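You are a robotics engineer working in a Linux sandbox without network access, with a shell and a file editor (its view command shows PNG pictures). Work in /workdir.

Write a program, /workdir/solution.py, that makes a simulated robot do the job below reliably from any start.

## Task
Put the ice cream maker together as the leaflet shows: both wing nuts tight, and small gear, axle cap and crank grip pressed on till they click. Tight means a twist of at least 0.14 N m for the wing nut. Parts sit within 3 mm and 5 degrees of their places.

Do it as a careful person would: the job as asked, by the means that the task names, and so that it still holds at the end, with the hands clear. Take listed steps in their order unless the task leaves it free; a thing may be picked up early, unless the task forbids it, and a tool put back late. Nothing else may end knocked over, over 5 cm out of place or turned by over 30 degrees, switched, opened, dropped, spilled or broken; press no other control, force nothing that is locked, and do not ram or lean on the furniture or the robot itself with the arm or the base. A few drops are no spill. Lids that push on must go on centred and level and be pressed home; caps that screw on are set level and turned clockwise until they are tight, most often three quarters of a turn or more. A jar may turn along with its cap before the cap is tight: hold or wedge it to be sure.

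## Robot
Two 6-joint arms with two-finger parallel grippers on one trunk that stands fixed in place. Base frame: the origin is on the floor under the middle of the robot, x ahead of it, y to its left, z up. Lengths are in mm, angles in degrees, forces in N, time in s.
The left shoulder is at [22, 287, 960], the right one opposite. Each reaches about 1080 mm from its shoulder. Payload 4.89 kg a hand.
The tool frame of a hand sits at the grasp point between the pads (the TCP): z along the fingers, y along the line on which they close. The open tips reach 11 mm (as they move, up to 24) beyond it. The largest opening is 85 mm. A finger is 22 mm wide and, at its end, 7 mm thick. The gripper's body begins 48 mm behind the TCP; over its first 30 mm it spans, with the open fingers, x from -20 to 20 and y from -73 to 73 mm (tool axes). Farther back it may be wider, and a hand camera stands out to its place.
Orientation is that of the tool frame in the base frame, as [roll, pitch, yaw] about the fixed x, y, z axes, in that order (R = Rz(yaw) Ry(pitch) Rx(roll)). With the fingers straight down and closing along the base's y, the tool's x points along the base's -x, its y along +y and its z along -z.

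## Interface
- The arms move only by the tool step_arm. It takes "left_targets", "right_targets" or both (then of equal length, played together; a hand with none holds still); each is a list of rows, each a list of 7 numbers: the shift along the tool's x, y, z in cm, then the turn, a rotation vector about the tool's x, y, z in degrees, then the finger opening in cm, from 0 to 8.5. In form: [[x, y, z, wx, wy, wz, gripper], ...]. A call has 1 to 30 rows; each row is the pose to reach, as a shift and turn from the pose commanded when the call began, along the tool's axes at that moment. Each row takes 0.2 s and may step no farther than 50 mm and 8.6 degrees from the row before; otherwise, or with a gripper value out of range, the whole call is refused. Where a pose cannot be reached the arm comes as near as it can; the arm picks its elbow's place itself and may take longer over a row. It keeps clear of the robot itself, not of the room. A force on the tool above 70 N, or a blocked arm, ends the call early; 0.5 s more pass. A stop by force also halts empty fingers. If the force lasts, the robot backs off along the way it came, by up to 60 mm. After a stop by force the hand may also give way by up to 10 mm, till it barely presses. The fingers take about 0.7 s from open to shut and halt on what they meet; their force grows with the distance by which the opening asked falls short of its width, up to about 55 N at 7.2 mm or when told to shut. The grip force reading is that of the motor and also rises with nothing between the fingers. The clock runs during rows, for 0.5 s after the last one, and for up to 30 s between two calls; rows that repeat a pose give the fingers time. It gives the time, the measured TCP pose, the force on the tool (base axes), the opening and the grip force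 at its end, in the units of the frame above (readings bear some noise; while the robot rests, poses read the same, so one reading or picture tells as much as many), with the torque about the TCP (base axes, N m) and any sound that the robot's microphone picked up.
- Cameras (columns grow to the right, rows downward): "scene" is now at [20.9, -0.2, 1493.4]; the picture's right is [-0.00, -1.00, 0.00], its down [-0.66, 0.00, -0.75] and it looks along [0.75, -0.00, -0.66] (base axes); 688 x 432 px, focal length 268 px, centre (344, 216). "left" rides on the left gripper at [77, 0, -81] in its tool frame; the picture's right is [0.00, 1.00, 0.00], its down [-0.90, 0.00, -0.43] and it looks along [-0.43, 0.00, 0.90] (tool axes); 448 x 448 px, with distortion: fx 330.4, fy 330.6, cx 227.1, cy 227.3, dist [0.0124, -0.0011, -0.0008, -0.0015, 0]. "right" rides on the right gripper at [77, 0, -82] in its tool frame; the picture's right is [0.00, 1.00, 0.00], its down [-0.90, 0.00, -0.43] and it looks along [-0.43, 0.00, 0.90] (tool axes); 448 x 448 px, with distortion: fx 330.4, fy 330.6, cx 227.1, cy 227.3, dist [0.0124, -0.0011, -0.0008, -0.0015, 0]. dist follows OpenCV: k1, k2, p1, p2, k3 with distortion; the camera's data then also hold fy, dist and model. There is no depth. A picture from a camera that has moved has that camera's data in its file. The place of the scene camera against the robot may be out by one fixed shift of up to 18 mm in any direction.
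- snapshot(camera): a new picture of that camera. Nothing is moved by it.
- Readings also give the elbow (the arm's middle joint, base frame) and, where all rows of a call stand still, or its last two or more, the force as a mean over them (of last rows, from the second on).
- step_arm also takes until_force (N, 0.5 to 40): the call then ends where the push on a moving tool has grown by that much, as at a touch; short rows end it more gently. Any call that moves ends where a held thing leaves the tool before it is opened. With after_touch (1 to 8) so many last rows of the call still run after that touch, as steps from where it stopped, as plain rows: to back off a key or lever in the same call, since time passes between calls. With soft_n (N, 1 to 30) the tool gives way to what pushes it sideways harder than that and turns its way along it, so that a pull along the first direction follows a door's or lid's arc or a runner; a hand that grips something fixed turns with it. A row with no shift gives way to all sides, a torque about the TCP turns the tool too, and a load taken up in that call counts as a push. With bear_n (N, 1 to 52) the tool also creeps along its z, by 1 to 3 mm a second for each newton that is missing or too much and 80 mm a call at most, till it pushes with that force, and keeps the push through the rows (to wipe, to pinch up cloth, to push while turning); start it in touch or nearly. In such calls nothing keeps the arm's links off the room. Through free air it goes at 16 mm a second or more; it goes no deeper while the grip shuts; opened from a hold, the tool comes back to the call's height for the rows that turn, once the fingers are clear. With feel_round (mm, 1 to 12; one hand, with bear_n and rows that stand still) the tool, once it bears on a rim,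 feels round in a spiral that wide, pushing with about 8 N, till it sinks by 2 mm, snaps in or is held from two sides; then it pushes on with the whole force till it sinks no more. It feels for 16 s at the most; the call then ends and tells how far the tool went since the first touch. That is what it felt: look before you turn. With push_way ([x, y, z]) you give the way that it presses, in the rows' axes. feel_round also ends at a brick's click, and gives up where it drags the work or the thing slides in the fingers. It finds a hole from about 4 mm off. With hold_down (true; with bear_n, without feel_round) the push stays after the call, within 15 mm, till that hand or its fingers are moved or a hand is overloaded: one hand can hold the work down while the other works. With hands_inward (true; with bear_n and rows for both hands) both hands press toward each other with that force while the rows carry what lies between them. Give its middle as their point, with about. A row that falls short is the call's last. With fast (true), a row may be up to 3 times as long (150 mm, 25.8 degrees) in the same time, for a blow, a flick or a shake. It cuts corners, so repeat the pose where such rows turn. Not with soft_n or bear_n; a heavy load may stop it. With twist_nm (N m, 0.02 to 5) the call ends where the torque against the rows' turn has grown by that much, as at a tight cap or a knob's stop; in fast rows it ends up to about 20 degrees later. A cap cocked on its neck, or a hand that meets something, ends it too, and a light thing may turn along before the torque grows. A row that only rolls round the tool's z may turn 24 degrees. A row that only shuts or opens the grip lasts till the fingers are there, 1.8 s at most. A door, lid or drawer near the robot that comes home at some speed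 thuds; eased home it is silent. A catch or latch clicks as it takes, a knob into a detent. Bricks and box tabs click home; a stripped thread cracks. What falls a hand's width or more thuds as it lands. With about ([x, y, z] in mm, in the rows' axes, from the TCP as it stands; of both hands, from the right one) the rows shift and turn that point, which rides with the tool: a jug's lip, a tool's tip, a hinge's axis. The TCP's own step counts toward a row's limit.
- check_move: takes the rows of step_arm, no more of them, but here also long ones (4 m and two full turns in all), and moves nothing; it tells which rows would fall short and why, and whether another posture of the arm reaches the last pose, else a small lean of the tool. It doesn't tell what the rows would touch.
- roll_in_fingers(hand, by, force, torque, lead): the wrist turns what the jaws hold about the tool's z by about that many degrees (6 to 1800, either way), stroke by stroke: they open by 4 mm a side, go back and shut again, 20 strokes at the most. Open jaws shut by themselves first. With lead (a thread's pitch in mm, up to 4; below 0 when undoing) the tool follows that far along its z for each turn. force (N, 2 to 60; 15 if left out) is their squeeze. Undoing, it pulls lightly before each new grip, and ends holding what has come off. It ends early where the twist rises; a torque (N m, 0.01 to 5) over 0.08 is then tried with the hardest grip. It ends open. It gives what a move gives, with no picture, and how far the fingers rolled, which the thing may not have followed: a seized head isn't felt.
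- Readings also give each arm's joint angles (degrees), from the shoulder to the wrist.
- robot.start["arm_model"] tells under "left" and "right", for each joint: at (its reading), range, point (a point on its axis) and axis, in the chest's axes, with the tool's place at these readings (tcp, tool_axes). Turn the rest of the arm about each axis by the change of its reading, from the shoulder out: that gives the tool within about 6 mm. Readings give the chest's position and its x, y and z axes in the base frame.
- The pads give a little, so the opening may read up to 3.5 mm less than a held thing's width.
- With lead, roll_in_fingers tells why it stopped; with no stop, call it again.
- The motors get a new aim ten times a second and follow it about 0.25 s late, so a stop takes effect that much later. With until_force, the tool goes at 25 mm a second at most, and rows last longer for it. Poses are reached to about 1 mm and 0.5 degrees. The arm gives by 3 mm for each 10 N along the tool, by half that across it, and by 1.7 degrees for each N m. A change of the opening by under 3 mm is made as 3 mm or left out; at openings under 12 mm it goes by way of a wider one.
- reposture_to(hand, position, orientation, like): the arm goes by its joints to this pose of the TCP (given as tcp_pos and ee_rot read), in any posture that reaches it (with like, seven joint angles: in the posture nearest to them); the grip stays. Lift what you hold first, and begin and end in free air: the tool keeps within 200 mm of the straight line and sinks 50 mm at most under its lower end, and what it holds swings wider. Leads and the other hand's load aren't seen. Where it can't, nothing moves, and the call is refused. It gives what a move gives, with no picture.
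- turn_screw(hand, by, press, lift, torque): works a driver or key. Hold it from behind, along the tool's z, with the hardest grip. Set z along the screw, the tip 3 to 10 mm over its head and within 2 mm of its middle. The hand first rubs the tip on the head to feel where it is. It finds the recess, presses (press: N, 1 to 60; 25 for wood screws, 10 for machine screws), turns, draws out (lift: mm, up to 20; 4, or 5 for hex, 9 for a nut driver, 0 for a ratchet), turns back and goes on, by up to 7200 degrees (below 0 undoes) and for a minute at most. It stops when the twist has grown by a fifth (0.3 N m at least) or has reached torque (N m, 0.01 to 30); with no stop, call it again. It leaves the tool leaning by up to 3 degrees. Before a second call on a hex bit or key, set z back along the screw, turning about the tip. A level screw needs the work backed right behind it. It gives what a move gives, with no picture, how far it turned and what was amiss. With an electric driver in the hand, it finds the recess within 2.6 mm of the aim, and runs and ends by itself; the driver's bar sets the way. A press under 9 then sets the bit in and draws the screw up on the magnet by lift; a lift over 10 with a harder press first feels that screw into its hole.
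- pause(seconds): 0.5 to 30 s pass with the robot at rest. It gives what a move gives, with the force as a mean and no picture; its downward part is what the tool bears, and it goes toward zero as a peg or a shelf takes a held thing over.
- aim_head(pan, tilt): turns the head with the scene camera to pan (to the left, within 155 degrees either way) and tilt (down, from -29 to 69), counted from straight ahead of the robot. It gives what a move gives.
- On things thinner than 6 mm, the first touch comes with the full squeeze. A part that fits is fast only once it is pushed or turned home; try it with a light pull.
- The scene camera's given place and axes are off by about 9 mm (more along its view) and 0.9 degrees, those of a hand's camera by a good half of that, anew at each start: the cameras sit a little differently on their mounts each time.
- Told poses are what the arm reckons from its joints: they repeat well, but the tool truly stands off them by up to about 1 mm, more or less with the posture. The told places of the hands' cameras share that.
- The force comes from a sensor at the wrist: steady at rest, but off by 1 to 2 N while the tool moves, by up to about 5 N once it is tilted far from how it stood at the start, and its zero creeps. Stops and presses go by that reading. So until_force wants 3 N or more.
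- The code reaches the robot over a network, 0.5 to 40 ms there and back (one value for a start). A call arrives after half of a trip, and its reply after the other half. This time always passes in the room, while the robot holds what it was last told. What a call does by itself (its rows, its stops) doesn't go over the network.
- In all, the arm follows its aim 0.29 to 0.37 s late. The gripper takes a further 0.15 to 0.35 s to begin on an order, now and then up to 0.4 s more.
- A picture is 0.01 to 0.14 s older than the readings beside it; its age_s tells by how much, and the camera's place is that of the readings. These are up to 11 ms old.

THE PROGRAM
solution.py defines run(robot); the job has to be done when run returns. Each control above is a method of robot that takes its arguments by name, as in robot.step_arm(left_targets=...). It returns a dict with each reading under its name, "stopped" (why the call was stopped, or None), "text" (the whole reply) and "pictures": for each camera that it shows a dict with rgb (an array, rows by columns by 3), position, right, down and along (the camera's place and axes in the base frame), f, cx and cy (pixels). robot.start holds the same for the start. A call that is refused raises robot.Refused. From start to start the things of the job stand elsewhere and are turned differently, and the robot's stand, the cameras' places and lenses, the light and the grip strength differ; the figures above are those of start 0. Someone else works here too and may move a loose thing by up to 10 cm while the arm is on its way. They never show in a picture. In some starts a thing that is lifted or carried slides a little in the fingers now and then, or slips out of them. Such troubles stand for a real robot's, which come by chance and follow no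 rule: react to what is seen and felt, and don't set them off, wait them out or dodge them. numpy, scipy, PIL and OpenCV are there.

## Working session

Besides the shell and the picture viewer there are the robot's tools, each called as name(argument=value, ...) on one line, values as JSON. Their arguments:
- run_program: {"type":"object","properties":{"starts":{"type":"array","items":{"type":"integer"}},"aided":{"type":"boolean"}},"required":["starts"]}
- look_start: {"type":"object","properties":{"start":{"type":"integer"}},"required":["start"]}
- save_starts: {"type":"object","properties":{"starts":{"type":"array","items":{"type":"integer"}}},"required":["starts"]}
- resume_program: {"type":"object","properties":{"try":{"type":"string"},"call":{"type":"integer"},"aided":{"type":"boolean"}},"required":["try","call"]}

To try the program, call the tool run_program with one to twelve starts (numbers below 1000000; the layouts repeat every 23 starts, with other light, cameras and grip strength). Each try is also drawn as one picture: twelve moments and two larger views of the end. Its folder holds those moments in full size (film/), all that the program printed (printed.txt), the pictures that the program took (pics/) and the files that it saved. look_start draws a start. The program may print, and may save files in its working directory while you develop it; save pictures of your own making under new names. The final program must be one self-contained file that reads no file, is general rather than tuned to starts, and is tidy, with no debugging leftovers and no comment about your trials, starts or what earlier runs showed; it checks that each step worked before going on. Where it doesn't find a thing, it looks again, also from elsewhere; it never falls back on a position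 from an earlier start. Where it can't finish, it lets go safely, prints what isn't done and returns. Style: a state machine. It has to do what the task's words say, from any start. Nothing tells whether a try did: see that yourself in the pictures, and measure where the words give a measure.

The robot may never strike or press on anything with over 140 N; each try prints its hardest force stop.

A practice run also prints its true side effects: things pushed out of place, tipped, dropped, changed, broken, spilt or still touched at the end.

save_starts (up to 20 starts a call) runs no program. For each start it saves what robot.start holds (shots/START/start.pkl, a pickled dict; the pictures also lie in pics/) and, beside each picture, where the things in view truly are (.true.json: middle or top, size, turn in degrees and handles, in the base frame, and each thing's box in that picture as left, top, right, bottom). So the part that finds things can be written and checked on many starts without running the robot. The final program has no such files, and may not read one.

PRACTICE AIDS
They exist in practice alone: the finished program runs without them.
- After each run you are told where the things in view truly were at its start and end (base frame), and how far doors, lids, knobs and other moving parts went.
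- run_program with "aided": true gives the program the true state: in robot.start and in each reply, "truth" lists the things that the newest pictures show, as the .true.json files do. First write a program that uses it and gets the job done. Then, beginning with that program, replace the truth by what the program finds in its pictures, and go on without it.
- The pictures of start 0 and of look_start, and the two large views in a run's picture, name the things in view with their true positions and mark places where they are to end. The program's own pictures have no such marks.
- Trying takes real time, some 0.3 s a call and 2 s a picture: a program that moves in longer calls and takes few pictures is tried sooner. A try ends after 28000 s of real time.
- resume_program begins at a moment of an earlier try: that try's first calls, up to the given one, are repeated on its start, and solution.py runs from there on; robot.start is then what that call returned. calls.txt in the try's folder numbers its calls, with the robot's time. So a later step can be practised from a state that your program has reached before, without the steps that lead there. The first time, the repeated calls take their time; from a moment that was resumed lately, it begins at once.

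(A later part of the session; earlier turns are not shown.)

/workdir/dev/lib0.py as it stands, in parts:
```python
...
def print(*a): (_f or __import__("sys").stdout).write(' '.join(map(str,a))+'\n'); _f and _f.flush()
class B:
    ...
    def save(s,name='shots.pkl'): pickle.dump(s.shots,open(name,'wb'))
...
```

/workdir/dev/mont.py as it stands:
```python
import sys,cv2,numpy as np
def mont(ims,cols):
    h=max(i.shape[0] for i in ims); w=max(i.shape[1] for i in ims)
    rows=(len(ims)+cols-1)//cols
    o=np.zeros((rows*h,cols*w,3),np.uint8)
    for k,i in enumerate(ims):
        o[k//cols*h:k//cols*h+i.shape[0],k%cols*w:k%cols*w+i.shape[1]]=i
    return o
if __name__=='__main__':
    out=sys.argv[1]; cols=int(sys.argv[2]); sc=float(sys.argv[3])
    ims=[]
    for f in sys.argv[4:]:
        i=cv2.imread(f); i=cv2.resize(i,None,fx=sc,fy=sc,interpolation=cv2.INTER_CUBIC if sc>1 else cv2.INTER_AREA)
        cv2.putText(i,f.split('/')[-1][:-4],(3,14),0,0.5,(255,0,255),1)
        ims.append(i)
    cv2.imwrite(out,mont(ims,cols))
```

run_program(starts=[270,271,272,273,274,275,276,277,278,279,280])

```text
start 270: the program ran to its end; ended at 1644 s after 764 calls; force stops 0; side effects: none; picture: runs/037_start270/film.png
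truly, at the start (base frame, mm): cream can middle [833.0, 86.0, 798.0], turned 54.0 degrees; dasher middle [725.0, 70.0, 820.0], turned -90.0 degrees; can cover middle [842.0, 227.0, 770.0], turned -6.0 degrees; gear bridge middle [928.0, -392.0, 781.0], turned -108.0 degrees; flanged bush middle [748.0, 334.0, 758.0], turned -24.0 degrees; wheel spacer middle [801.0, 307.0, 763.0], turned -173.0 degrees; crank wheel middle [697.0, -211.0, 774.0], turned 178.0 degrees; wing nut middle [955.0, 203.0, 757.0], turned 61.0 degrees; wing nut middle [661.0, 219.0, 766.0], turned -95.0 degrees; small gear middle [781.0, -432.0, 764.0], turned 49.0 degrees; axle cap middle [670.0, -374.0, 767.0], turned -41.0 degrees; crank grip middle [680.0, -459.0, 770.0], turned 31.0 degrees
truly, at the end (base frame, mm): cream can middle [841.0, -100.0, 810.0], turned 32.0 degrees; can cover middle [842.0, -99.0, 854.0], turned 91.0 degrees; gear bridge middle [863.0, -100.0, 886.0], turned -90.0 degrees; crank wheel middle [898.0, -101.0, 900.0], turned -92.0 degrees; wing nut middle [841.0, -173.0, 885.0], turned 57.0 degrees; small gear middle [841.0, -99.0, 890.0], turned 54.0 degrees; axle cap middle [898.0, -101.0, 904.0], turned -36.0 degrees; crank grip middle [929.0, -102.0, 913.0], turned 108.0 degrees
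truly, parts that move: salad spinner crank turns from 0 (shut) to 360 (open) degrees: 0 at the start, 0 to 0 on the way, 0 at the end; kitchen scale tare button slides from 0 (shut) to 2 (open) mm: -0 at the start, -0 to -0 on the way, -0 at the end
The left wing nut is tight: 0.24 N m.
Setback (right wing nut): the part has moved
Setback (right wing nut): the part is not where it was
The right wing nut is tight: 0.26 N m.
Setback (flanged bush): the part has slipped out of the hand
Setback (wheel spacer): the part has slipped out of the hand
Setback (wheel spacer): the part has slipped out of the hand
Setback (crank grip): the part is not where it was
The ice cream maker is put together.

start 271: the program ran to its end; ended at 1086 s after 514 calls; force stops 0; side effects: none; picture: runs/037_start271/film.png
truly, at the start (base frame, mm): cream can middle [854.0, 265.0, 798.0], turned 12.0 degrees; dasher middle [725.0, 270.0, 820.0], turned -90.0 degrees; can cover middle [896.0, 487.0, 770.0], turned -48.0 degrees; gear bridge middle [890.0, -191.0, 783.0], turned -35.0 degrees; flanged bush middle [737.0, 502.0, 767.0], turned -64.0 degrees; wheel spacer middle [738.0, 416.0, 763.0], turned 159.0 degrees; crank wheel middle [681.0, 14.0, 774.0], turned 147.0 degrees; wing nut middle [678.0, 242.0, 766.0], turned -59.0 degrees; wing nut middle [642.0, 285.0, 768.0], turned -180.0 degrees; small gear middle [743.0, -277.0, 764.0], turned -148.0 degrees; axle cap middle [662.0, -94.0, 767.0], turned 45.0 degrees; crank grip middle [788.0, -43.0, 770.0], turned -43.0 degrees; ice cream maker tub middle [840.0, 100.0, 824.0], turned -90.0 degrees; ice cream maker work board middle [790.0, 100.0, 774.0], turned -90.0 degrees; ice cream maker leaflet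 middle [1099.0, 190.0, 883.0], turned -87.0 degrees
truly, at the end (base frame, mm): cream can middle [839.0, 98.0, 810.0], turned 38.0 degrees; dasher middle [839.0, 98.0, 835.0], turned 88.0 degrees; can cover middle [840.0, 98.0, 854.0], turned -70.0 degrees; gear bridge middle [861.0, 97.0, 886.0], turned -91.0 degrees; flanged bush middle [840.0, 98.0, 876.0], turned -67.0 degrees; crank wheel middle [896.0, 96.0, 900.0], turned -92.0 degrees; wing nut middle [841.0, 172.0, 885.0], turned -98.0 degrees; wing nut middle [838.0, 25.0, 885.0], turned 26.0 degrees; small gear middle [840.0, 98.0, 890.0], turned 88.0 degrees; axle cap middle [896.0, 96.0, 904.0], turned 43.0 degrees; crank grip middle [927.0, 95.0, 913.0], turned -96.0 degrees
The left wing nut is tight: 0.26 N m.
The right wing nut is tight: 0.27 N m.
Setback (axle cap): the part is not in the hand
The ice cream maker is put together.

start 272: the program ran to its end; ended at 1000 s after 475 calls; force stops 0; side effects: none; picture: runs/037_start272/film.png
truly, at the start (base frame, mm): cream can middle [841.0, 171.0, 798.0], turned 7.0 degrees; dasher middle [725.0, 170.0, 820.0], turned -90.0 degrees; can cover middle [794.0, 397.0, 770.0], turned 106.0 degrees; gear bridge middle [867.0, -203.0, 786.0], turned -110.0 degrees; flanged bush middle [873.0, 274.0, 767.0], turned 81.0 degrees; wheel spacer middle [713.0, 395.0, 763.0], turned -3.0 degrees; crank wheel middle [682.0, -222.0, 774.0], turned -40.0 degrees; wing nut middle [688.0, 303.0, 766.0], turned -8.0 degrees; wing nut middle [658.0, 399.0, 766.0], turned -132.0 degrees; small gear middle [812.0, -346.0, 764.0], turned -169.0 degrees; axle cap middle [668.0, -317.0, 767.0], turned -145.0 degrees; crank grip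 middle [726.0, -110.0, 770.0], turned -90.0 degrees
truly, at the end (base frame, mm): cream can middle [843.0, 0.0, 810.0], turned 35.0 degrees; dasher middle [843.0, 0.0, 835.0], turned 90.0 degrees; can cover middle [843.0, 1.0, 854.0], turned -174.0 degrees; gear bridge middle [864.0, 1.0, 886.0], turned -90.0 degrees; flanged bush middle [843.0, 1.0, 876.0], turned 178.0 degrees; wheel spacer middle [900.0, 1.0, 880.0], turned 129.0 degrees; crank wheel middle [900.0, 0.0, 900.0], turned -90.0 degrees; wing nut middle [842.0, 74.0, 885.0], turned -91.0 degrees; wing nut middle [843.0, -73.0, 885.0], turned 27.0 degrees; small gear middle [843.0, 1.0, 890.0], turned 90.0 degrees; axle cap middle [900.0, 1.0, 904.0], turned 88.0 degrees; crank grip middle [931.0, 0.0, 913.0], turned -108.0 degrees
truly, parts that move: salad spinner crank turns from 0 (shut) to 360 (open) degrees: 0 at the start, 0 to 0 on the way, 0 at the end; kitchen scale tare button slides from 0 (shut) to 2 (open) mm: -0 at the start, -0 to -0 on the way, -0 at the end
The left wing nut is tight: 0.25 N m.
The right wing nut is tight: 0.28 N m.
The ice cream maker is put together.

start 273: the program ran to its end; ended at 1056 s after 496 calls; force stops 0; side effects: none; picture: runs/037_start273/film.png
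truly, at the start (base frame, mm): cream can middle [923.0, 104.0, 798.0], turned 169.0 degrees; dasher middle [725.0, 120.0, 820.0], turned -90.0 degrees; can cover middle [869.0, 349.0, 770.0], turned -81.0 degrees; gear bridge middle [859.0, -269.0, 783.0], turned 93.0 degrees; flanged bush middle [744.0, 216.0, 767.0], turned 51.0 degrees; wheel spacer middle [739.0, 329.0, 763.0], turned -22.0 degrees; crank wheel middle [687.0, -225.0, 774.0], turned 106.0 degrees; wing nut middle [856.0, 194.0, 766.0], turned 84.0 degrees; wing nut middle [671.0, 282.0, 766.0], turned -56.0 degrees; small gear middle [831.0, -412.0, 764.0], turned 36.0 degrees; axle cap middle [680.0, -335.0, 767.0], turned -90.0 degrees; crank grip middle [685.0, -393.0, 770.0], turned 93.0 degrees; ice cream maker work board middle [790.0, -50.0, 774.0], turned -90.0 degrees; ice cream maker tub middle [840.0, -50.0, 824.0], turned -90.0 degrees
truly, at the end (base frame, mm): cream can middle [841.0, -51.0, 810.0], turned 160.0 degrees; dasher middle [841.0, -51.0, 835.0], turned 90.0 degrees; can cover middle [841.0, -51.0, 854.0], turned -6.0 degrees; gear bridge middle [862.0, -51.0, 886.0], turned -89.0 degrees; flanged bush middle [841.0, -51.0, 876.0], turned 175.0 degrees; wheel spacer middle [897.0, -51.0, 880.0], turned 98.0 degrees; crank wheel middle [897.0, -51.0, 900.0], turned -90.0 degrees; wing nut middle [842.0, -125.0, 885.0], turned 47.0 degrees; wing nut middle [840.0, 22.0, 885.0], turned -153.0 degrees; small gear middle [841.0, -51.0, 890.0], turned 55.0 degrees; crank grip middle [928.0, -51.0, 913.0], turned 109.0 degrees
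The left wing nut is tight: 0.25 N m.
The right wing nut is tight: 0.24 N m.
The ice cream maker is put together.

start 274: the program ran to its end; ended at 1111 s after 501 calls; force stops 0; side effects: none; picture: runs/037_start274/film.png
truly, at the start (base frame, mm): cream can middle [886.0, 168.0, 798.0], turned 109.0 degrees; dasher middle [775.0, 170.0, 820.0], turned -90.0 degrees; can cover middle [890.0, 307.0, 770.0], turned 75.0 degrees; gear bridge middle [944.0, -263.0, 785.0], turned 112.0 degrees; flanged bush middle [785.0, 307.0, 767.0], turned -54.0 degrees; wheel spacer middle [828.0, 419.0, 763.0], turned -46.0 degrees; crank wheel middle [780.0, -153.0, 774.0], turned -5.0 degrees; wing nut middle [759.0, 237.0, 766.0], turned 28.0 degrees; wing nut middle [696.0, 316.0, 766.0], turned -179.0 degrees; small gear middle [854.0, -364.0, 764.0], turned -158.0 degrees; axle cap middle [719.0, -230.0, 767.0], turned -108.0 degrees; crank grip middle [916.0, -114.0, 770.0], turned -13.0 degrees
truly, at the end (base frame, mm): cream can middle [891.0, -1.0, 810.0], turned 135.0 degrees; dasher middle [891.0, -2.0, 835.0], turned 74.0 degrees; can cover middle [891.0, -2.0, 854.0], turned 137.0 degrees; gear bridge middle [912.0, -2.0, 886.0], turned -91.0 degrees; flanged bush middle [891.0, -1.0, 876.0], turned 63.0 degrees; wheel spacer middle [947.0, -3.0, 880.0], turned -24.0 degrees; crank wheel middle [947.0, -3.0, 900.0], turned -91.0 degrees; wing nut middle [889.0, -75.0, 885.0], turned 145.0 degrees; wing nut middle [892.0, 72.0, 885.0], turned -154.0 degrees; small gear middle [891.0, -2.0, 890.0], turned 125.0 degrees; axle cap middle [947.0, -3.0, 904.0], turned 95.0 degrees; crank grip middle [978.0, -4.0, 913.0],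 turned -135.0 degrees
truly, parts that move: kitchen scale tare button slides from 0 (shut) to 2 (open) mm: -0 at the start, -0 to -0 on the way, -0 at the end
The left wing nut is tight: 0.25 N m.
The right wing nut is tight: 0.29 N m.
The ice cream maker is put together.

start 275: the program ran to its end; ended at 777 s after 326 calls; force stops 0; side effects: none; picture: runs/037_start275/film.png
truly, at the start (base frame, mm): cream can middle [870.0, 270.0, 798.0], turned -90.0 degrees; dasher middle [725.0, 270.0, 820.0], turned -90.0 degrees; can cover middle [865.0, 424.0, 770.0], turned -70.0 degrees; gear bridge middle [802.0, -219.0, 785.0], turned 54.0 degrees; flanged bush middle [760.0, 469.0, 767.0], turned -5.0 degrees; wheel spacer middle [857.0, 507.0, 763.0], turned 82.0 degrees; crank wheel middle [749.0, -51.0, 774.0], turned 2.0 degrees; wing nut middle [699.0, 411.0, 766.0], turned 86.0 degrees; wing nut middle [621.0, 337.0, 756.0], turned -73.0 degrees; small gear middle [744.0, -190.0, 764.0], turned -89.0 degrees; axle cap middle [668.0, -158.0, 767.0], turned -157.0 degrees; crank grip middle [731.0, 26.0, 770.0], turned -158.0 degrees; ice cream maker tub middle [840.0, 100.0, 824.0], turned -90.0 degrees; ice cream maker work board middle [790.0, 100.0, 774.0], turned -90.0 degrees
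truly, at the end (base frame, mm): cream can middle [754.0, 19.0, 801.0], turned 45.0 degrees; dasher middle [725.0, 270.0, 820.0], turned -90.0 degrees; can cover middle [865.0, 424.0, 770.0], turned -70.0 degrees; gear bridge middle [802.0, -219.0, 785.0], turned 54.0 degrees; flanged bush middle [760.0, 469.0, 767.0], turned -5.0 degrees; crank wheel middle [765.0, -92.0, 774.0], turned -6.0 degrees; wing nut middle [699.0, 409.0, 766.0], turned 86.0 degrees; wing nut middle [621.0, 337.0, 756.0], turned -73.0 degrees; small gear middle [744.0, -190.0, 764.0], turned -89.0 degrees; axle cap middle [668.0, -158.0, 767.0], turned -157.0 degrees
truly, parts that move: salad spinner crank turns from 0 (shut) to 360 (open) degrees: 0 at the start, 0 to 0 on the way, 0 at the end; kitchen scale tare button slides from 0 (shut) to 2 (open) mm: -0 at the start, -0 to -0 on the way, -0 at the end
Setback (cream can): the part has slipped out of the hand
Setback (cream can): the part has slipped out of the hand
Setback (cream can): the part is not in the hand
Setback (cream can): the part is not in the hand
Setback (cream can): the part is not in the hand
Setback (cream can): the part is not in the hand
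Setback (cream can): the part is not in the hand
Setback (cream can): the part is not in the hand
Setback (cream can): the part is not in the hand
Setback (cream can): the part is not in the hand
Setback (cream can): the part is not in the hand
Setback (cream can): the part is not in the hand
Not done: cream can, dasher, can cover, gear bridge, left wing nut, right wing nut, flanged bush, wheel spacer, small gear, crank wheel, axle cap, crank grip.

start 276: the program ran to its end; ended at 1133 s after 515 calls; force stops 0; side effects: none; picture: runs/037_start276/film.png
truly, at the start (base frame, mm): cream can middle [835.0, 101.0, 798.0], turned 164.0 degrees; dasher middle [725.0, 120.0, 820.0], turned -90.0 degrees; can cover middle [903.0, 271.0, 770.0], turned 144.0 degrees; gear bridge middle [934.0, -296.0, 781.0], turned -104.0 degrees; flanged bush middle [807.0, 339.0, 767.0], turned -130.0 degrees; wheel spacer middle [760.0, 231.0, 763.0], turned -123.0 degrees; crank wheel middle [730.0, -208.0, 774.0], turned 116.0 degrees; wing nut middle [963.0, 86.0, 757.0], turned -134.0 degrees; wing nut middle [671.0, 358.0, 766.0], turned 107.0 degrees; small gear middle [776.0, -403.0, 764.0], turned -1.0 degrees; axle cap middle [676.0, -308.0, 767.0], turned -26.0 degrees; crank grip middle [729.0, -387.0, 770.0], turned -90.0 degrees
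truly, at the end (base frame, mm): cream can middle [841.0, -49.0, 810.0], turned -143.0 degrees; dasher middle [841.0, -49.0, 835.0], turned 89.0 degrees; can cover middle [841.0, -48.0, 854.0], turned 173.0 degrees; gear bridge middle [862.0, -49.0, 886.0], turned -90.0 degrees; flanged bush middle [840.0, -48.0, 876.0], turned -34.0 degrees; wheel spacer middle [897.0, -49.0, 880.0], turned -123.0 degrees; crank wheel middle [897.0, -49.0, 900.0], turned -90.0 degrees; wing nut middle [840.0, -123.0, 885.0], turned -75.0 degrees; wing nut middle [841.0, 24.0, 885.0], turned -5.0 degrees; small gear middle [840.0, -48.0, 890.0], turned 18.0 degrees; crank grip middle [928.0, -49.0, 913.0], turned -78.0 degrees
truly, parts that move: salad spinner crank turns from 0 (shut) to 360 (open) degrees: 0 at the start, 0 to 0 on the way, 0 at the end; kitchen scale tare button slides from 0 (shut) to 2 (open) mm: -0 at the start, -0 to -0 on the way, -0 at the end
The left wing nut is tight: 0.29 N m.
Setback (right wing nut): the part is not in the hand
The right wing nut is tight: 0.27 N m.
The ice cream maker is put together.

start 277: the program ran to its end; ended at 1208 s after 569 calls; force stops 0; side effects: none; picture: runs/037_start277/film.png
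truly, at the start (base frame, mm): cream can middle [811.0, 177.0, 798.0], turned 73.0 degrees; dasher middle [725.0, 170.0, 820.0], turned -90.0 degrees; can cover middle [718.0, 411.0, 770.0], turned 102.0 degrees; gear bridge middle [890.0, -309.0, 782.0], turned -33.0 degrees; flanged bush middle [869.0, 402.0, 767.0], turned -23.0 degrees; wheel spacer middle [742.0, 280.0, 763.0], turned -176.0 degrees; crank wheel middle [690.0, -46.0, 774.0], turned 83.0 degrees; wing nut middle [693.0, 73.0, 766.0], turned -154.0 degrees; wing nut middle [651.0, 323.0, 766.0], turned -54.0 degrees; small gear middle [745.0, -290.0, 764.0], turned -90.0 degrees; axle cap middle [680.0, -285.0, 767.0], turned -90.0 degrees; crank grip middle [734.0, -227.0, 770.0], turned -55.0 degrees
truly, at the end (base frame, mm): cream can middle [841.0, 0.0, 810.0], turned 128.0 degrees; dasher middle [842.0, 1.0, 835.0], turned 91.0 degrees; can cover middle [842.0, 1.0, 854.0], turned -170.0 degrees; gear bridge middle [863.0, 1.0, 886.0], turned -88.0 degrees; flanged bush middle [842.0, 1.0, 876.0], turned 66.0 degrees; wheel spacer middle [898.0, 2.0, 880.0], turned -96.0 degrees; crank wheel middle [898.0, 2.0, 900.0], turned -90.0 degrees; wing nut middle [840.0, 74.0, 885.0], turned 46.0 degrees; wing nut middle [843.0, -73.0, 885.0], turned 23.0 degrees; small gear middle [842.0, 1.0, 890.0], turned 164.0 degrees; axle cap middle [899.0, 2.0, 904.0], turned 120.0 degrees; crank grip middle [929.0, 2.0, 913.0], turned -123.0 degrees
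truly, parts that move: kitchen scale tare button slides from 0 (shut) to 2 (open) mm: -0 at the start, -0 to -0 on the way, -0 at the end
The left wing nut is tight: 0.25 N m.
Setback (right wing nut): the part has moved
Setback (right wing nut): the part is not where it was
The right wing nut is tight: 0.29 N m.
The ice cream maker is put together.

start 278: the program ran to its end; ended at 1152 s after 521 calls; force stops 0; side effects: none; picture: runs/037_start278/film.png
truly, at the start (base frame, mm): cream can middle [920.0, 70.0, 798.0], turned -90.0 degrees; dasher middle [775.0, 70.0, 820.0], turned -90.0 degrees; can cover middle [920.0, 190.0, 770.0], turned -90.0 degrees; gear bridge middle [931.0, -354.0, 786.0], turned 103.0 degrees; flanged bush middle [897.0, 278.0, 767.0], turned -171.0 degrees; wheel spacer middle [800.0, 315.0, 763.0], turned 24.0 degrees; crank wheel middle [765.0, -280.0, 774.0], turned -90.0 degrees; wing nut middle [730.0, 109.0, 766.0], turned -151.0 degrees; wing nut middle [664.0, 291.0, 756.0], turned 34.0 degrees; small gear middle [812.0, -361.0, 764.0], turned -62.0 degrees; axle cap middle [730.0, -385.0, 767.0], turned -90.0 degrees; crank grip middle [760.0, -455.0, 777.0], turned -90.0 degrees
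truly, at the end (base frame, mm): cream can middle [891.0, -96.0, 810.0], turned -56.0 degrees; dasher middle [891.0, -97.0, 835.0], turned -91.0 degrees; can cover middle [891.0, -96.0, 854.0], turned -56.0 degrees; gear bridge middle [912.0, -97.0, 886.0], turned -89.0 degrees; flanged bush middle [891.0, -96.0, 876.0], turned -114.0 degrees; wheel spacer middle [947.0, -96.0, 880.0], turned 85.0 degrees; crank wheel middle [947.0, -96.0, 900.0], turned -90.0 degrees; wing nut middle [891.0, -23.0, 885.0], turned -100.0 degrees; wing nut middle [891.0, -170.0, 885.0], turned -134.0 degrees; small gear middle [891.0, -97.0, 890.0], turned -161.0 degrees; axle cap middle [948.0, -96.0, 904.0], turned 125.0 degrees; crank grip middle [978.0, -96.0, 913.0], turned 171.0 degrees
truly, parts that move: salad spinner crank turns from 0 (shut) to 360 (open) degrees: 0 at the start, 0 to 0 on the way, 0 at the end; kitchen scale tare button slides from 0 (shut) to 2 (open) mm: -0 at the start, -0 to -0 on the way, -0 at the end
The left wing nut is tight: 0.25 N m.
The right wing nut is tight: 0.26 N m.
The ice cream maker is put together.

start 279: the program ran to its end; ended at 1207 s after 626 calls; force stops 0; side effects: none; picture: runs/037_start279/film.png
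truly, at the start (base frame, mm): cream can middle [920.0, 120.0, 798.0], turned -90.0 degrees; dasher middle [775.0, 120.0, 820.0], turned -90.0 degrees; can cover middle [920.0, 240.0, 770.0], turned -90.0 degrees; gear bridge middle [947.0, -342.0, 782.0], turned -152.0 degrees; flanged bush middle [812.0, 394.0, 761.0], turned 2.0 degrees; wheel spacer middle [897.0, 345.0, 763.0], turned 112.0 degrees; crank wheel middle [751.0, -245.0, 774.0], turned 61.0 degrees; wing nut middle [739.0, 96.0, 766.0], turned -25.0 degrees; wing nut middle [680.0, 163.0, 759.0], turned 117.0 degrees; small gear middle [888.0, -433.0, 764.0], turned -129.0 degrees; axle cap middle [730.0, -335.0, 767.0], turned -90.0 degrees; crank grip middle [764.0, -394.0, 770.0], turned -54.0 degrees; ice cream maker work board middle [840.0, -50.0, 774.0], turned -90.0 degrees; ice cream maker tub middle [890.0, -50.0, 824.0], turned -90.0 degrees
truly, at the end (base frame, mm): cream can middle [886.0, -49.0, 810.0], turned -66.0 degrees; dasher middle [886.0, -48.0, 835.0], turned -94.0 degrees; can cover middle [886.0, -48.0, 854.0], turned -56.0 degrees; gear bridge middle [907.0, -49.0, 886.0], turned -90.0 degrees; flanged bush middle [886.0, -48.0, 876.0], turned -38.0 degrees; wheel spacer middle [942.0, -50.0, 880.0], turned 171.0 degrees; crank wheel middle [942.0, -49.0, 900.0], turned -90.0 degrees; wing nut middle [887.0, 25.0, 885.0], turned 120.0 degrees; wing nut middle [885.0, -122.0, 885.0], turned 47.0 degrees; small gear middle [886.0, -48.0, 890.0], turned -126.0 degrees; crank grip middle [973.0, -49.0, 913.0], turned -79.0 degrees
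truly, parts that move: salad spinner crank turns from 0 (shut) to 360 (open) degrees: 0 at the start, 0 to 0 on the way, 0 at the end; kitchen scale tare button slides from 0 (shut) to 2 (open) mm: -0 at the start, -0 to -0 on the way, -0 at the end
The left wing nut is tight: 0.50 N m.
Setback (left wing nut): the move was cut short
The right wing nut is tight: 0.29 N m.
The ice cream maker is put together.

start 280: the program ran to its end; ended at 1019 s after 498 calls; force stops 0; side effects: none; picture: runs/037_start280/film.png
truly, at the start (base frame, mm): cream can middle [837.0, 172.0, 798.0], turned 26.0 degrees; dasher middle [725.0, 170.0, 820.0], turned -90.0 degrees; can cover middle [870.0, 290.0, 770.0], turned -90.0 degrees; gear bridge middle [861.0, -230.0, 786.0], turned -90.0 degrees; flanged bush middle [791.0, 411.0, 767.0], turned 78.0 degrees; wheel spacer middle [882.0, 378.0, 763.0], turned 116.0 degrees; crank wheel middle [715.0, -180.0, 774.0], turned -90.0 degrees; wing nut middle [728.0, 88.0, 766.0], turned -145.0 degrees; wing nut middle [644.0, 173.0, 768.0], turned -49.0 degrees; small gear middle [833.0, -382.0, 764.0], turned -162.0 degrees; axle cap middle [680.0, -285.0, 767.0], turned -90.0 degrees; crank grip middle [700.0, -330.0, 770.0], turned 176.0 degrees; ice cream maker work board middle [790.0, 0.0, 774.0], turned -90.0 degrees; ice cream maker tub middle [840.0, 0.0, 824.0], turned -90.0 degrees
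truly, at the end (base frame, mm): cream can middle [839.0, -2.0, 810.0], turned 62.0 degrees; dasher middle [840.0, -2.0, 835.0], turned 90.0 degrees; can cover middle [840.0, -2.0, 854.0], turned 1.0 degrees; gear bridge middle [861.0, -2.0, 886.0], turned -90.0 degrees; flanged bush middle [840.0, -2.0, 876.0], turned 158.0 degrees; wheel spacer middle [896.0, -2.0, 880.0], turned -161.0 degrees; crank wheel middle [896.0, -2.0, 900.0], turned -88.0 degrees; wing nut middle [839.0, 72.0, 885.0], turned 57.0 degrees; wing nut middle [840.0, -75.0, 885.0], turned -145.0 degrees; small gear middle [840.0, -2.0, 890.0], turned 90.0 degrees; axle cap middle [897.0, -2.0, 904.0], turned 115.0 degrees; crank grip middle [927.0, -1.0, 913.0], turned -154.0 degrees
truly, parts that move: kitchen scale tare button slides from 0 (shut) to 2 (open) mm: -0 at the start, -0 to -0 on the way, -0 at the end
The left wing nut is tight: 0.25 N m.
The right wing nut is tight: 0.25 N m.
Setback (wheel spacer): the part is out of place
The ice cream maker is put together.
```

```bash
cd /workdir; ls runs/037_start275/pics/*.png | xargs -n1 basename | tr '\n' ' '; cat > dev/pics.py <<'EOF'
"""pics.py RUN FROM TO [STEP]: montage of a try's pictures -> /tmp/p.png"""
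import sys,glob,os
from PIL import Image, ImageDraw
r=sorted(glob.glob('/workdir/runs/'+sys.argv[1]+'*'))[-1]; S=int(os.environ.get('S',300)); C=int(os.environ.get('C',6))
num=lambda p:int(os.path.basename(p).split('_')[0])
ps=[p for p in sorted(glob.glob(r+'/pics/*.png'),key=num) if int(sys.argv[2])<=num(p)<=int(sys.argv[3])][::int(sys.argv[4]) if len(sys.argv)>4 else 1]
im=Image.new('RGB',(S*C,S*((len(ps)+C-1)//C)))
for k,p in enumerate(ps):
    t=Image.open(p).convert('RGB').rotate(180).resize((S,S),Image.LANCZOS); d=ImageDraw.Draw(t); d.rectangle((0,0,70,14),fill='black'); d.text((3,2),os.path.basename(p)[:-4],fill='yellow')
    im.paste(t,(k%C*S,k//C*S))
im.save('/tmp/p.png'); print(len(ps))
EOF
python3 dev/pics.py 037_start275 34 150
```

```text
000_left.png 000_right.png 000_scene.png 003_left.png 006_left.png 008_left.png 010_left.png 013_left.png 015_left.png 018_left.png 022_right.png 024_right.png 026_right.png 029_right.png 031_right.png 034_right.png 036_right.png 040_left.png 043_left.png 045_left.png 054_left.png 057_left.png 059_left.png 062_left.png 064_left.png 067_left.png 071_left.png 081_left.png 083_left.png 086_left.png 089_left.png 091_left.png 093_left.png 095_left.png 098_left.png 100_left.png 102_left.png 106_right.png 108_right.png 110_right.png 112_right.png 114_right.png 117_right.png 119_right.png 123_left.png 125_left.png 128_left.png 131_left.png 142_left.png 144_left.png 147_left.png 149_left.png 157_left.png 159_left.png 161_left.png 164_left.png 166_left.png 168_left.png 170_left.png 178_left.png 181_left.png 184_left.png 186_left.png 188_left.png 190_left.png 195_right.png 206_left.png 209_left.png 211_left.png 214_left.png 216_left.png 218_left.png 221_left.png 230_left.png 232_left.png 234_left.png 237_left.png 239_left.png 241_left.png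 244_left.png 253_left.png 255_left.png 257_left.png 260_left.png 262_left.png 264_left.png 266_left.png 275_left.png 278_left.png 280_left.png 282_left.png 285_left.png 287_left.png 289_left.png 297_left.png 301_left.png 303_left.png 305_left.png 307_left.png 309_left.png 313_left.png 321_left.png 324_left.png 326_left.png 329_left.png 331_left.png 334_left.png 337_right.png 347_left.png 349_left.png 351_left.png 353_left.png 355_left.png 357_left.png 362_right.png 37
```

View /tmp/p.png

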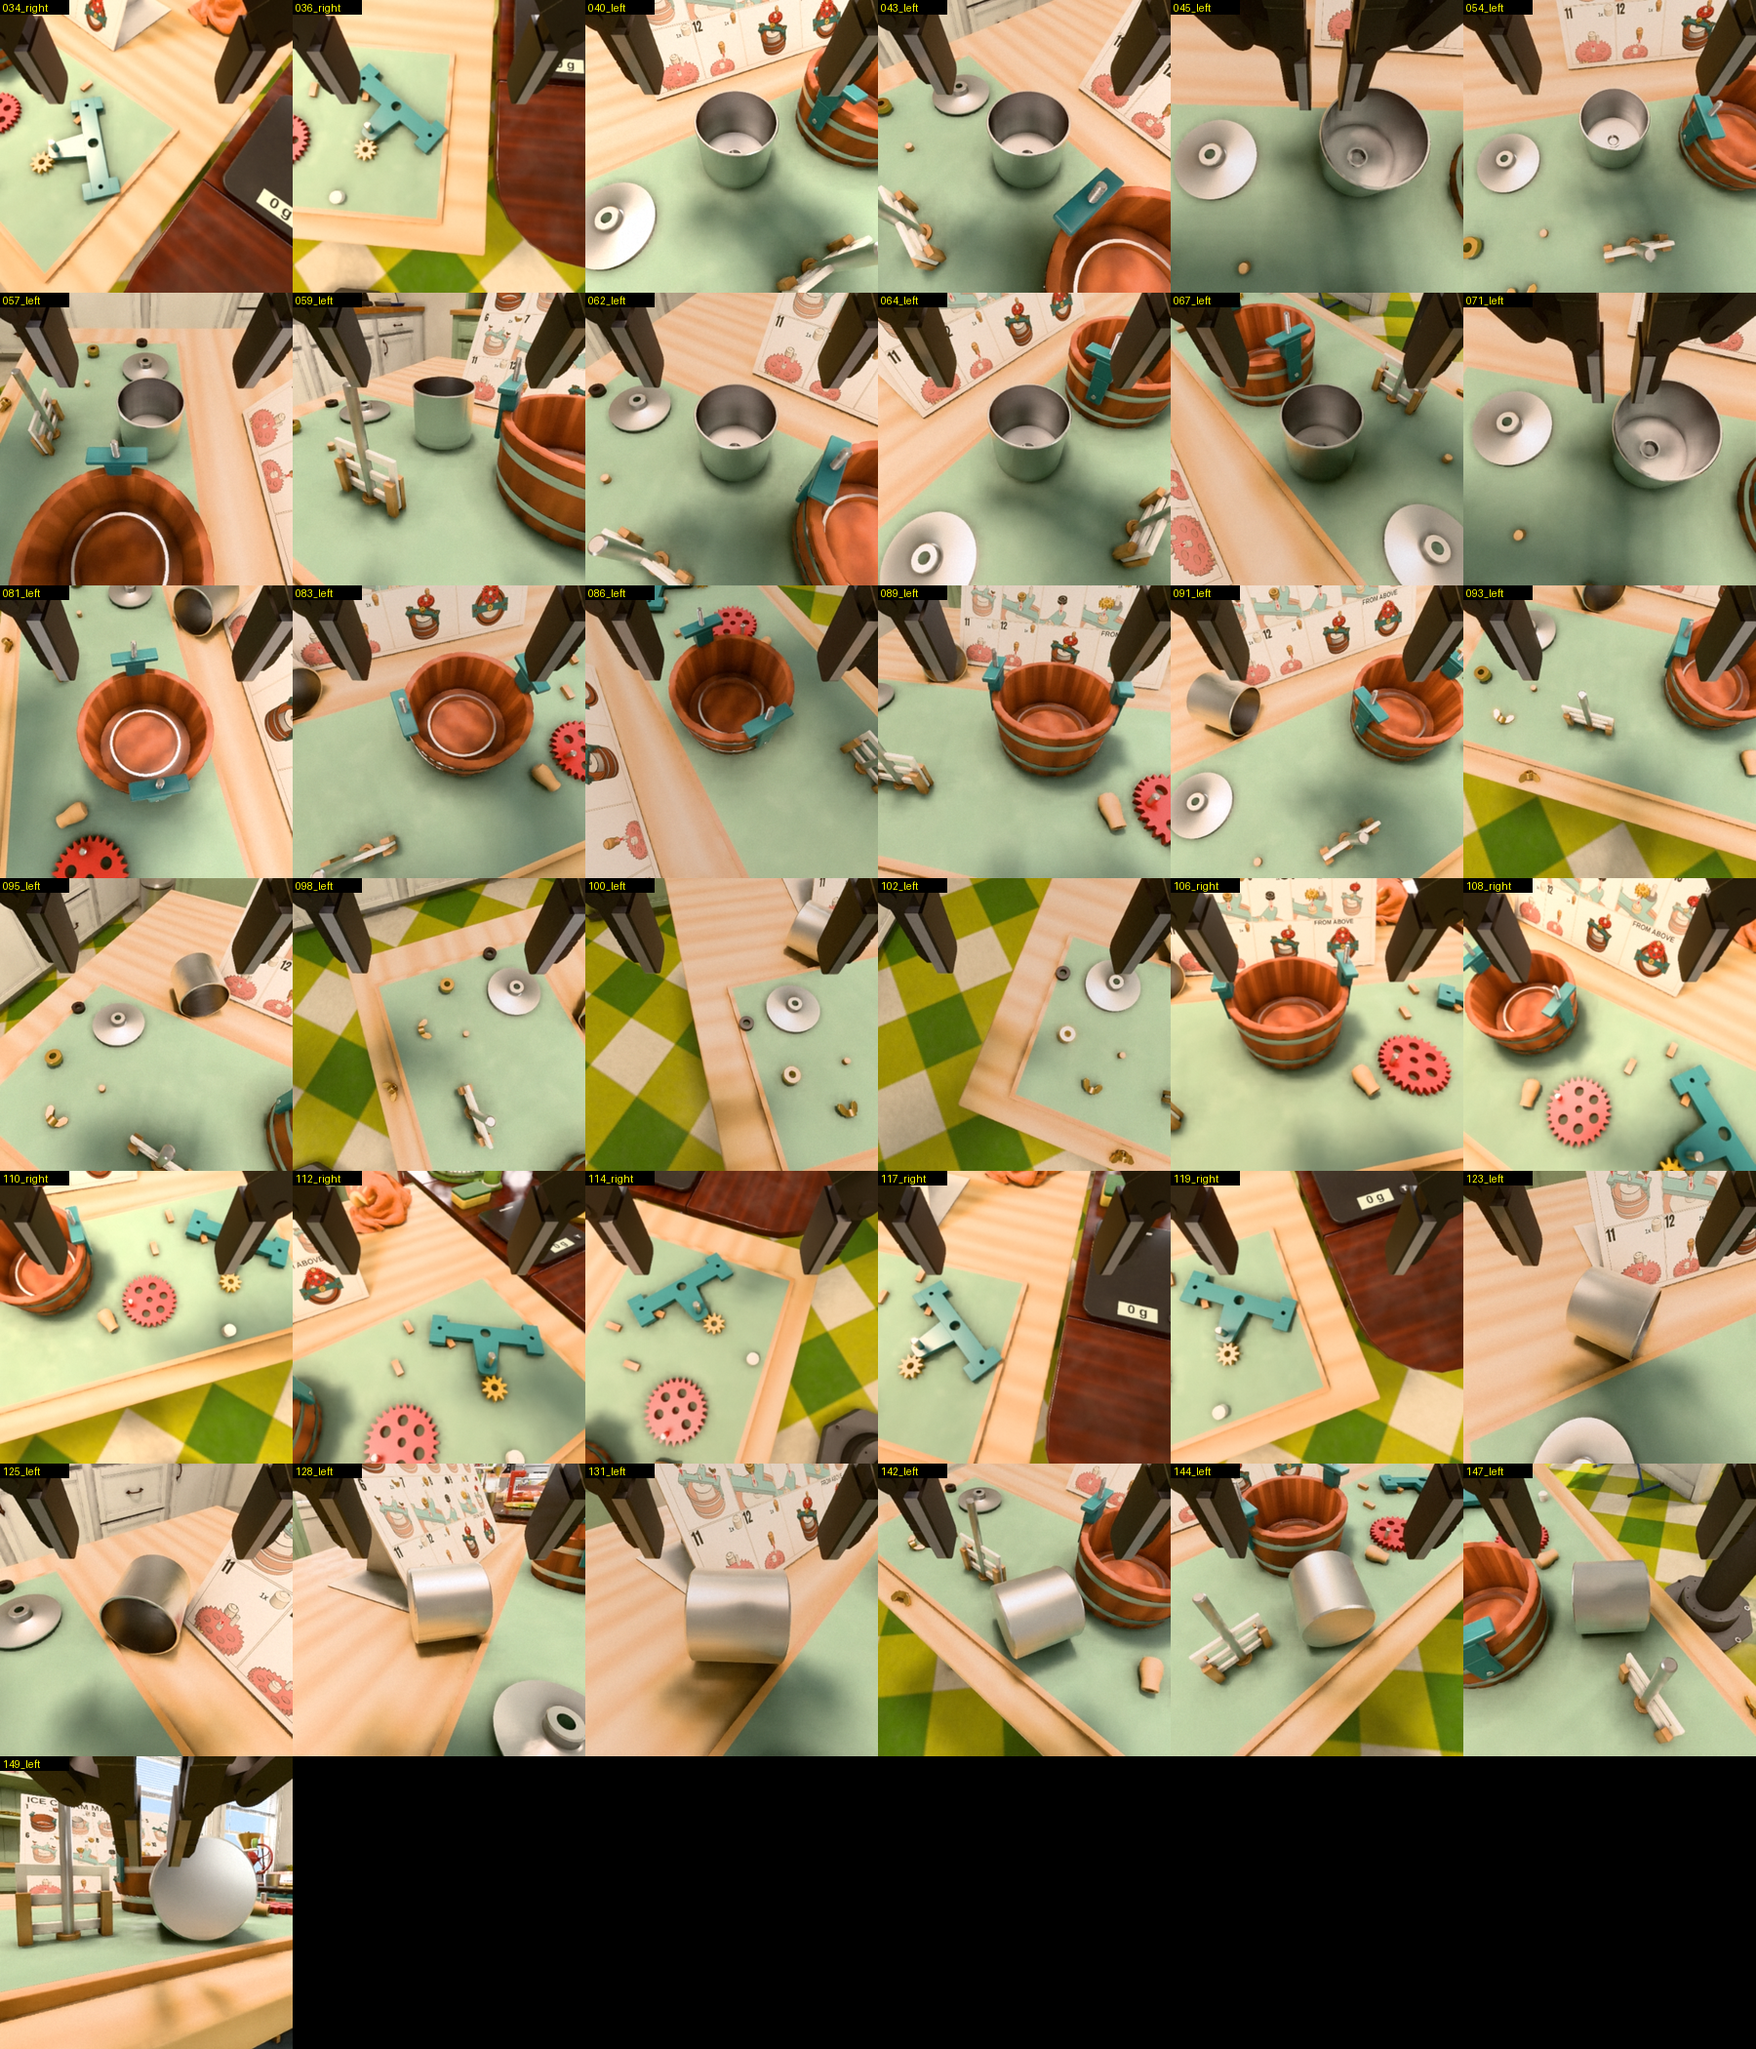

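View /workdir/runs/037_start275/film.png

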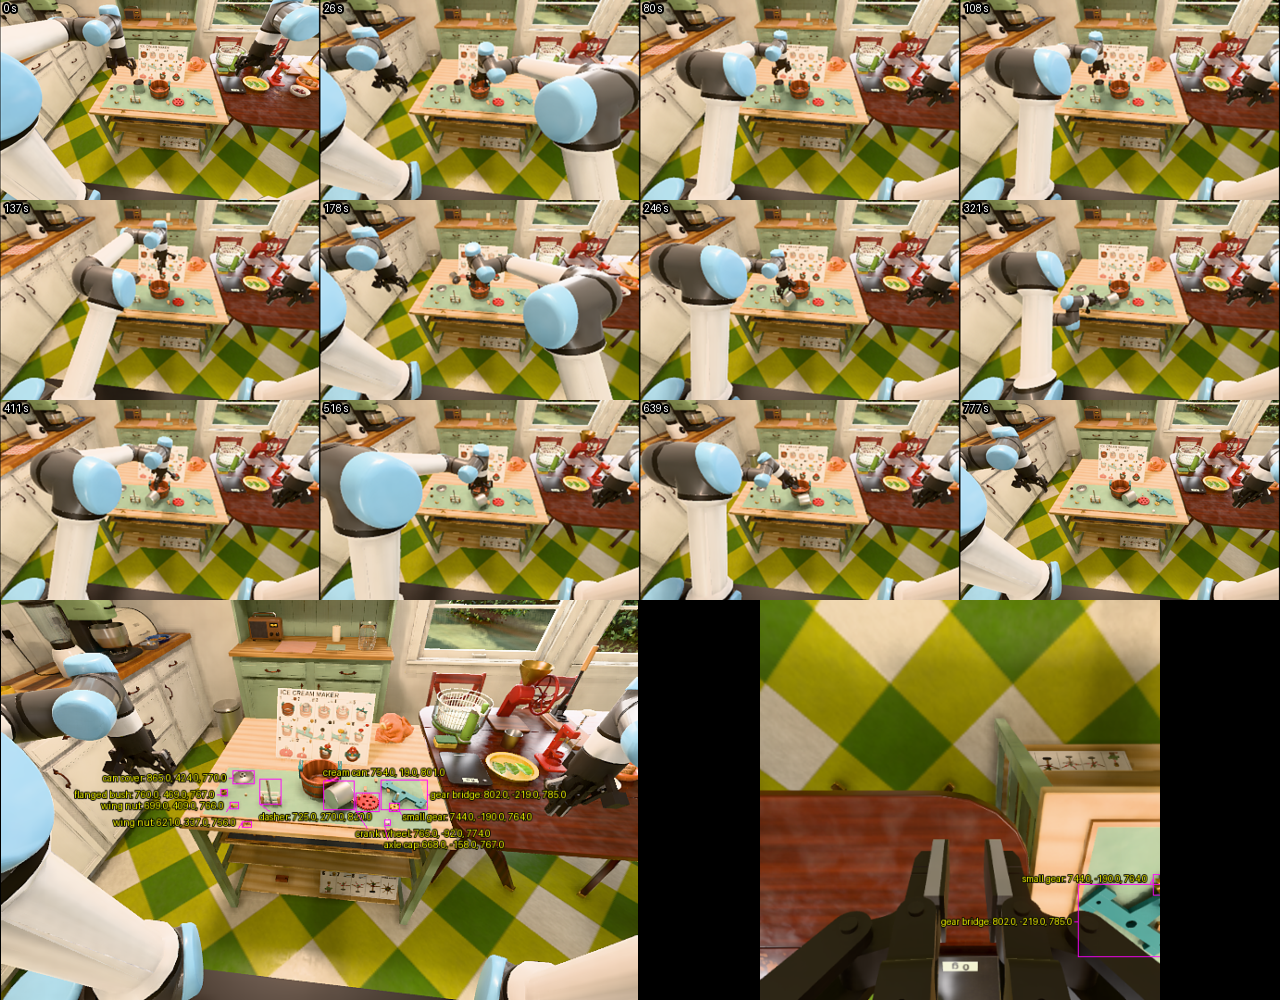

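```bash
cd /workdir && S=220 C=8 python3 dev/pics.py 037_start275 150 400; cat runs/037_start275/pics/149_left.json; cat dev/notes.py; cat dev/ns.py
```

```text
63
{"position": [533.8, 289.5, 815.5], "right": [0.4613, 0.8873, 0.0013], "down": [0.0987, -0.0527, 0.9937], "along": [0.8817, -0.4582, -0.1118], "f": 330.4, "cx": 227.1, "cy": 227.3, "fy": 330.6, "dist": [0.0124, -0.0011, -0.0008, -0.0015, 0], "model": "radial", "age_s": 0.086}"""notes.py RUN k k k ...: overlays of noted fits -> /tmp/n.png"""
exec(open('/workdir/dev/ns.py').read())
run=sorted(glob.glob('/workdir/runs/%s*'%sys.argv[1]))[-1]; N=pickle.load(open(run+'/notes.pkl','rb'))
PIC=dict(zip([int(l.split()[0]) for l in open(run+'/calls.txt') if 'snapshot' in l],sorted([f for f in glob.glob(run+'/pics/*.png') if '/000_' not in f],key=lambda f:int(os.path.basename(f).split('_')[0]))))
def shp(v,f): return Shape((v.astype(float),f.astype(int)))
def view_of(n,pose,tool,hand):
    f=PIC[n[0]][:-4]; j=json.load(open(f+'.json')); j=j.get('camera',j)
    pic=dict(j,rgb=cv2.imread(f+'.png')[...,::-1]); 
    if 'f' not in pic: pic['f']=pic['fx']
    return View(pic,pose,tool,[(shp(v,f_),p) for v,f_,p in hand])
def draw(v,items,size=400,pad=14,dots=True):
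    P=np.vstack([v.outline(sh,po,500)[1] for sh,po in items])
    if len(P): c=(P.min(0)+P.max(0))/2; r=(P.max(0)-P.min(0)).max()/2+pad
    else: c,r=np.array([224,224]),224
    if os.environ.get('FULL'): c,r=np.array([224,224]),224
    sc=size/2/r; M=np.array([[-sc,0,size/2+sc*c[0]],[0,-sc,size/2+sc*c[1]]])
    im=cv2.warpAffine(np.ascontiguousarray(v.picture['rgb'][...,::-1]),M,(size,size),flags=cv2.INTER_CUBIC)
    if dots:
        for p in P@M[:,:2].T+M[:,2]: cv2.circle(im,tuple(np.round(p).astype(int)),1 if sc>4 else 0,(255,0,255),-1)
    return im
if __name__=='__main__' and len(sys.argv)>2:
    ims=[]; S=int(os.environ.get('S',380))
    for k in sys.argv[2:]:
        _,tag,views,items=N[int(k)]
        for vw in views:
            im=draw(view_of(*vw),[(shp(v,f),p) for v,f,p in items],S); cv2.putText(im,'%s %s c%d'%(k,tag,vw[0][0]),(4,16),0,.55,(0,255,255),1); ims.append(im)
    c=min(len(ims),int(os.environ.get('C',4))); ims+=[0*ims[0]]*(-len(ims)%c)
    cv2.imwrite('/tmp/n.png',np.vstack([np.hstack(ims[i:i+c]) for i in range(0,len(ims),c)]))
"""exec this: loads the program's pieces (with DEV lines) into the namespace."""
import sys,glob,pickle,time,os,json
sys.path.insert(0,'/workdir/dev')
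for _f in sorted(glob.glob('/workdir/src/*.py')): exec(compile(open(_f).read(),_f,'exec'))
from mont import mont
np.set_printoptions(suppress=True,precision=2,linewidth=160)
def log(*a): print(*a)
```

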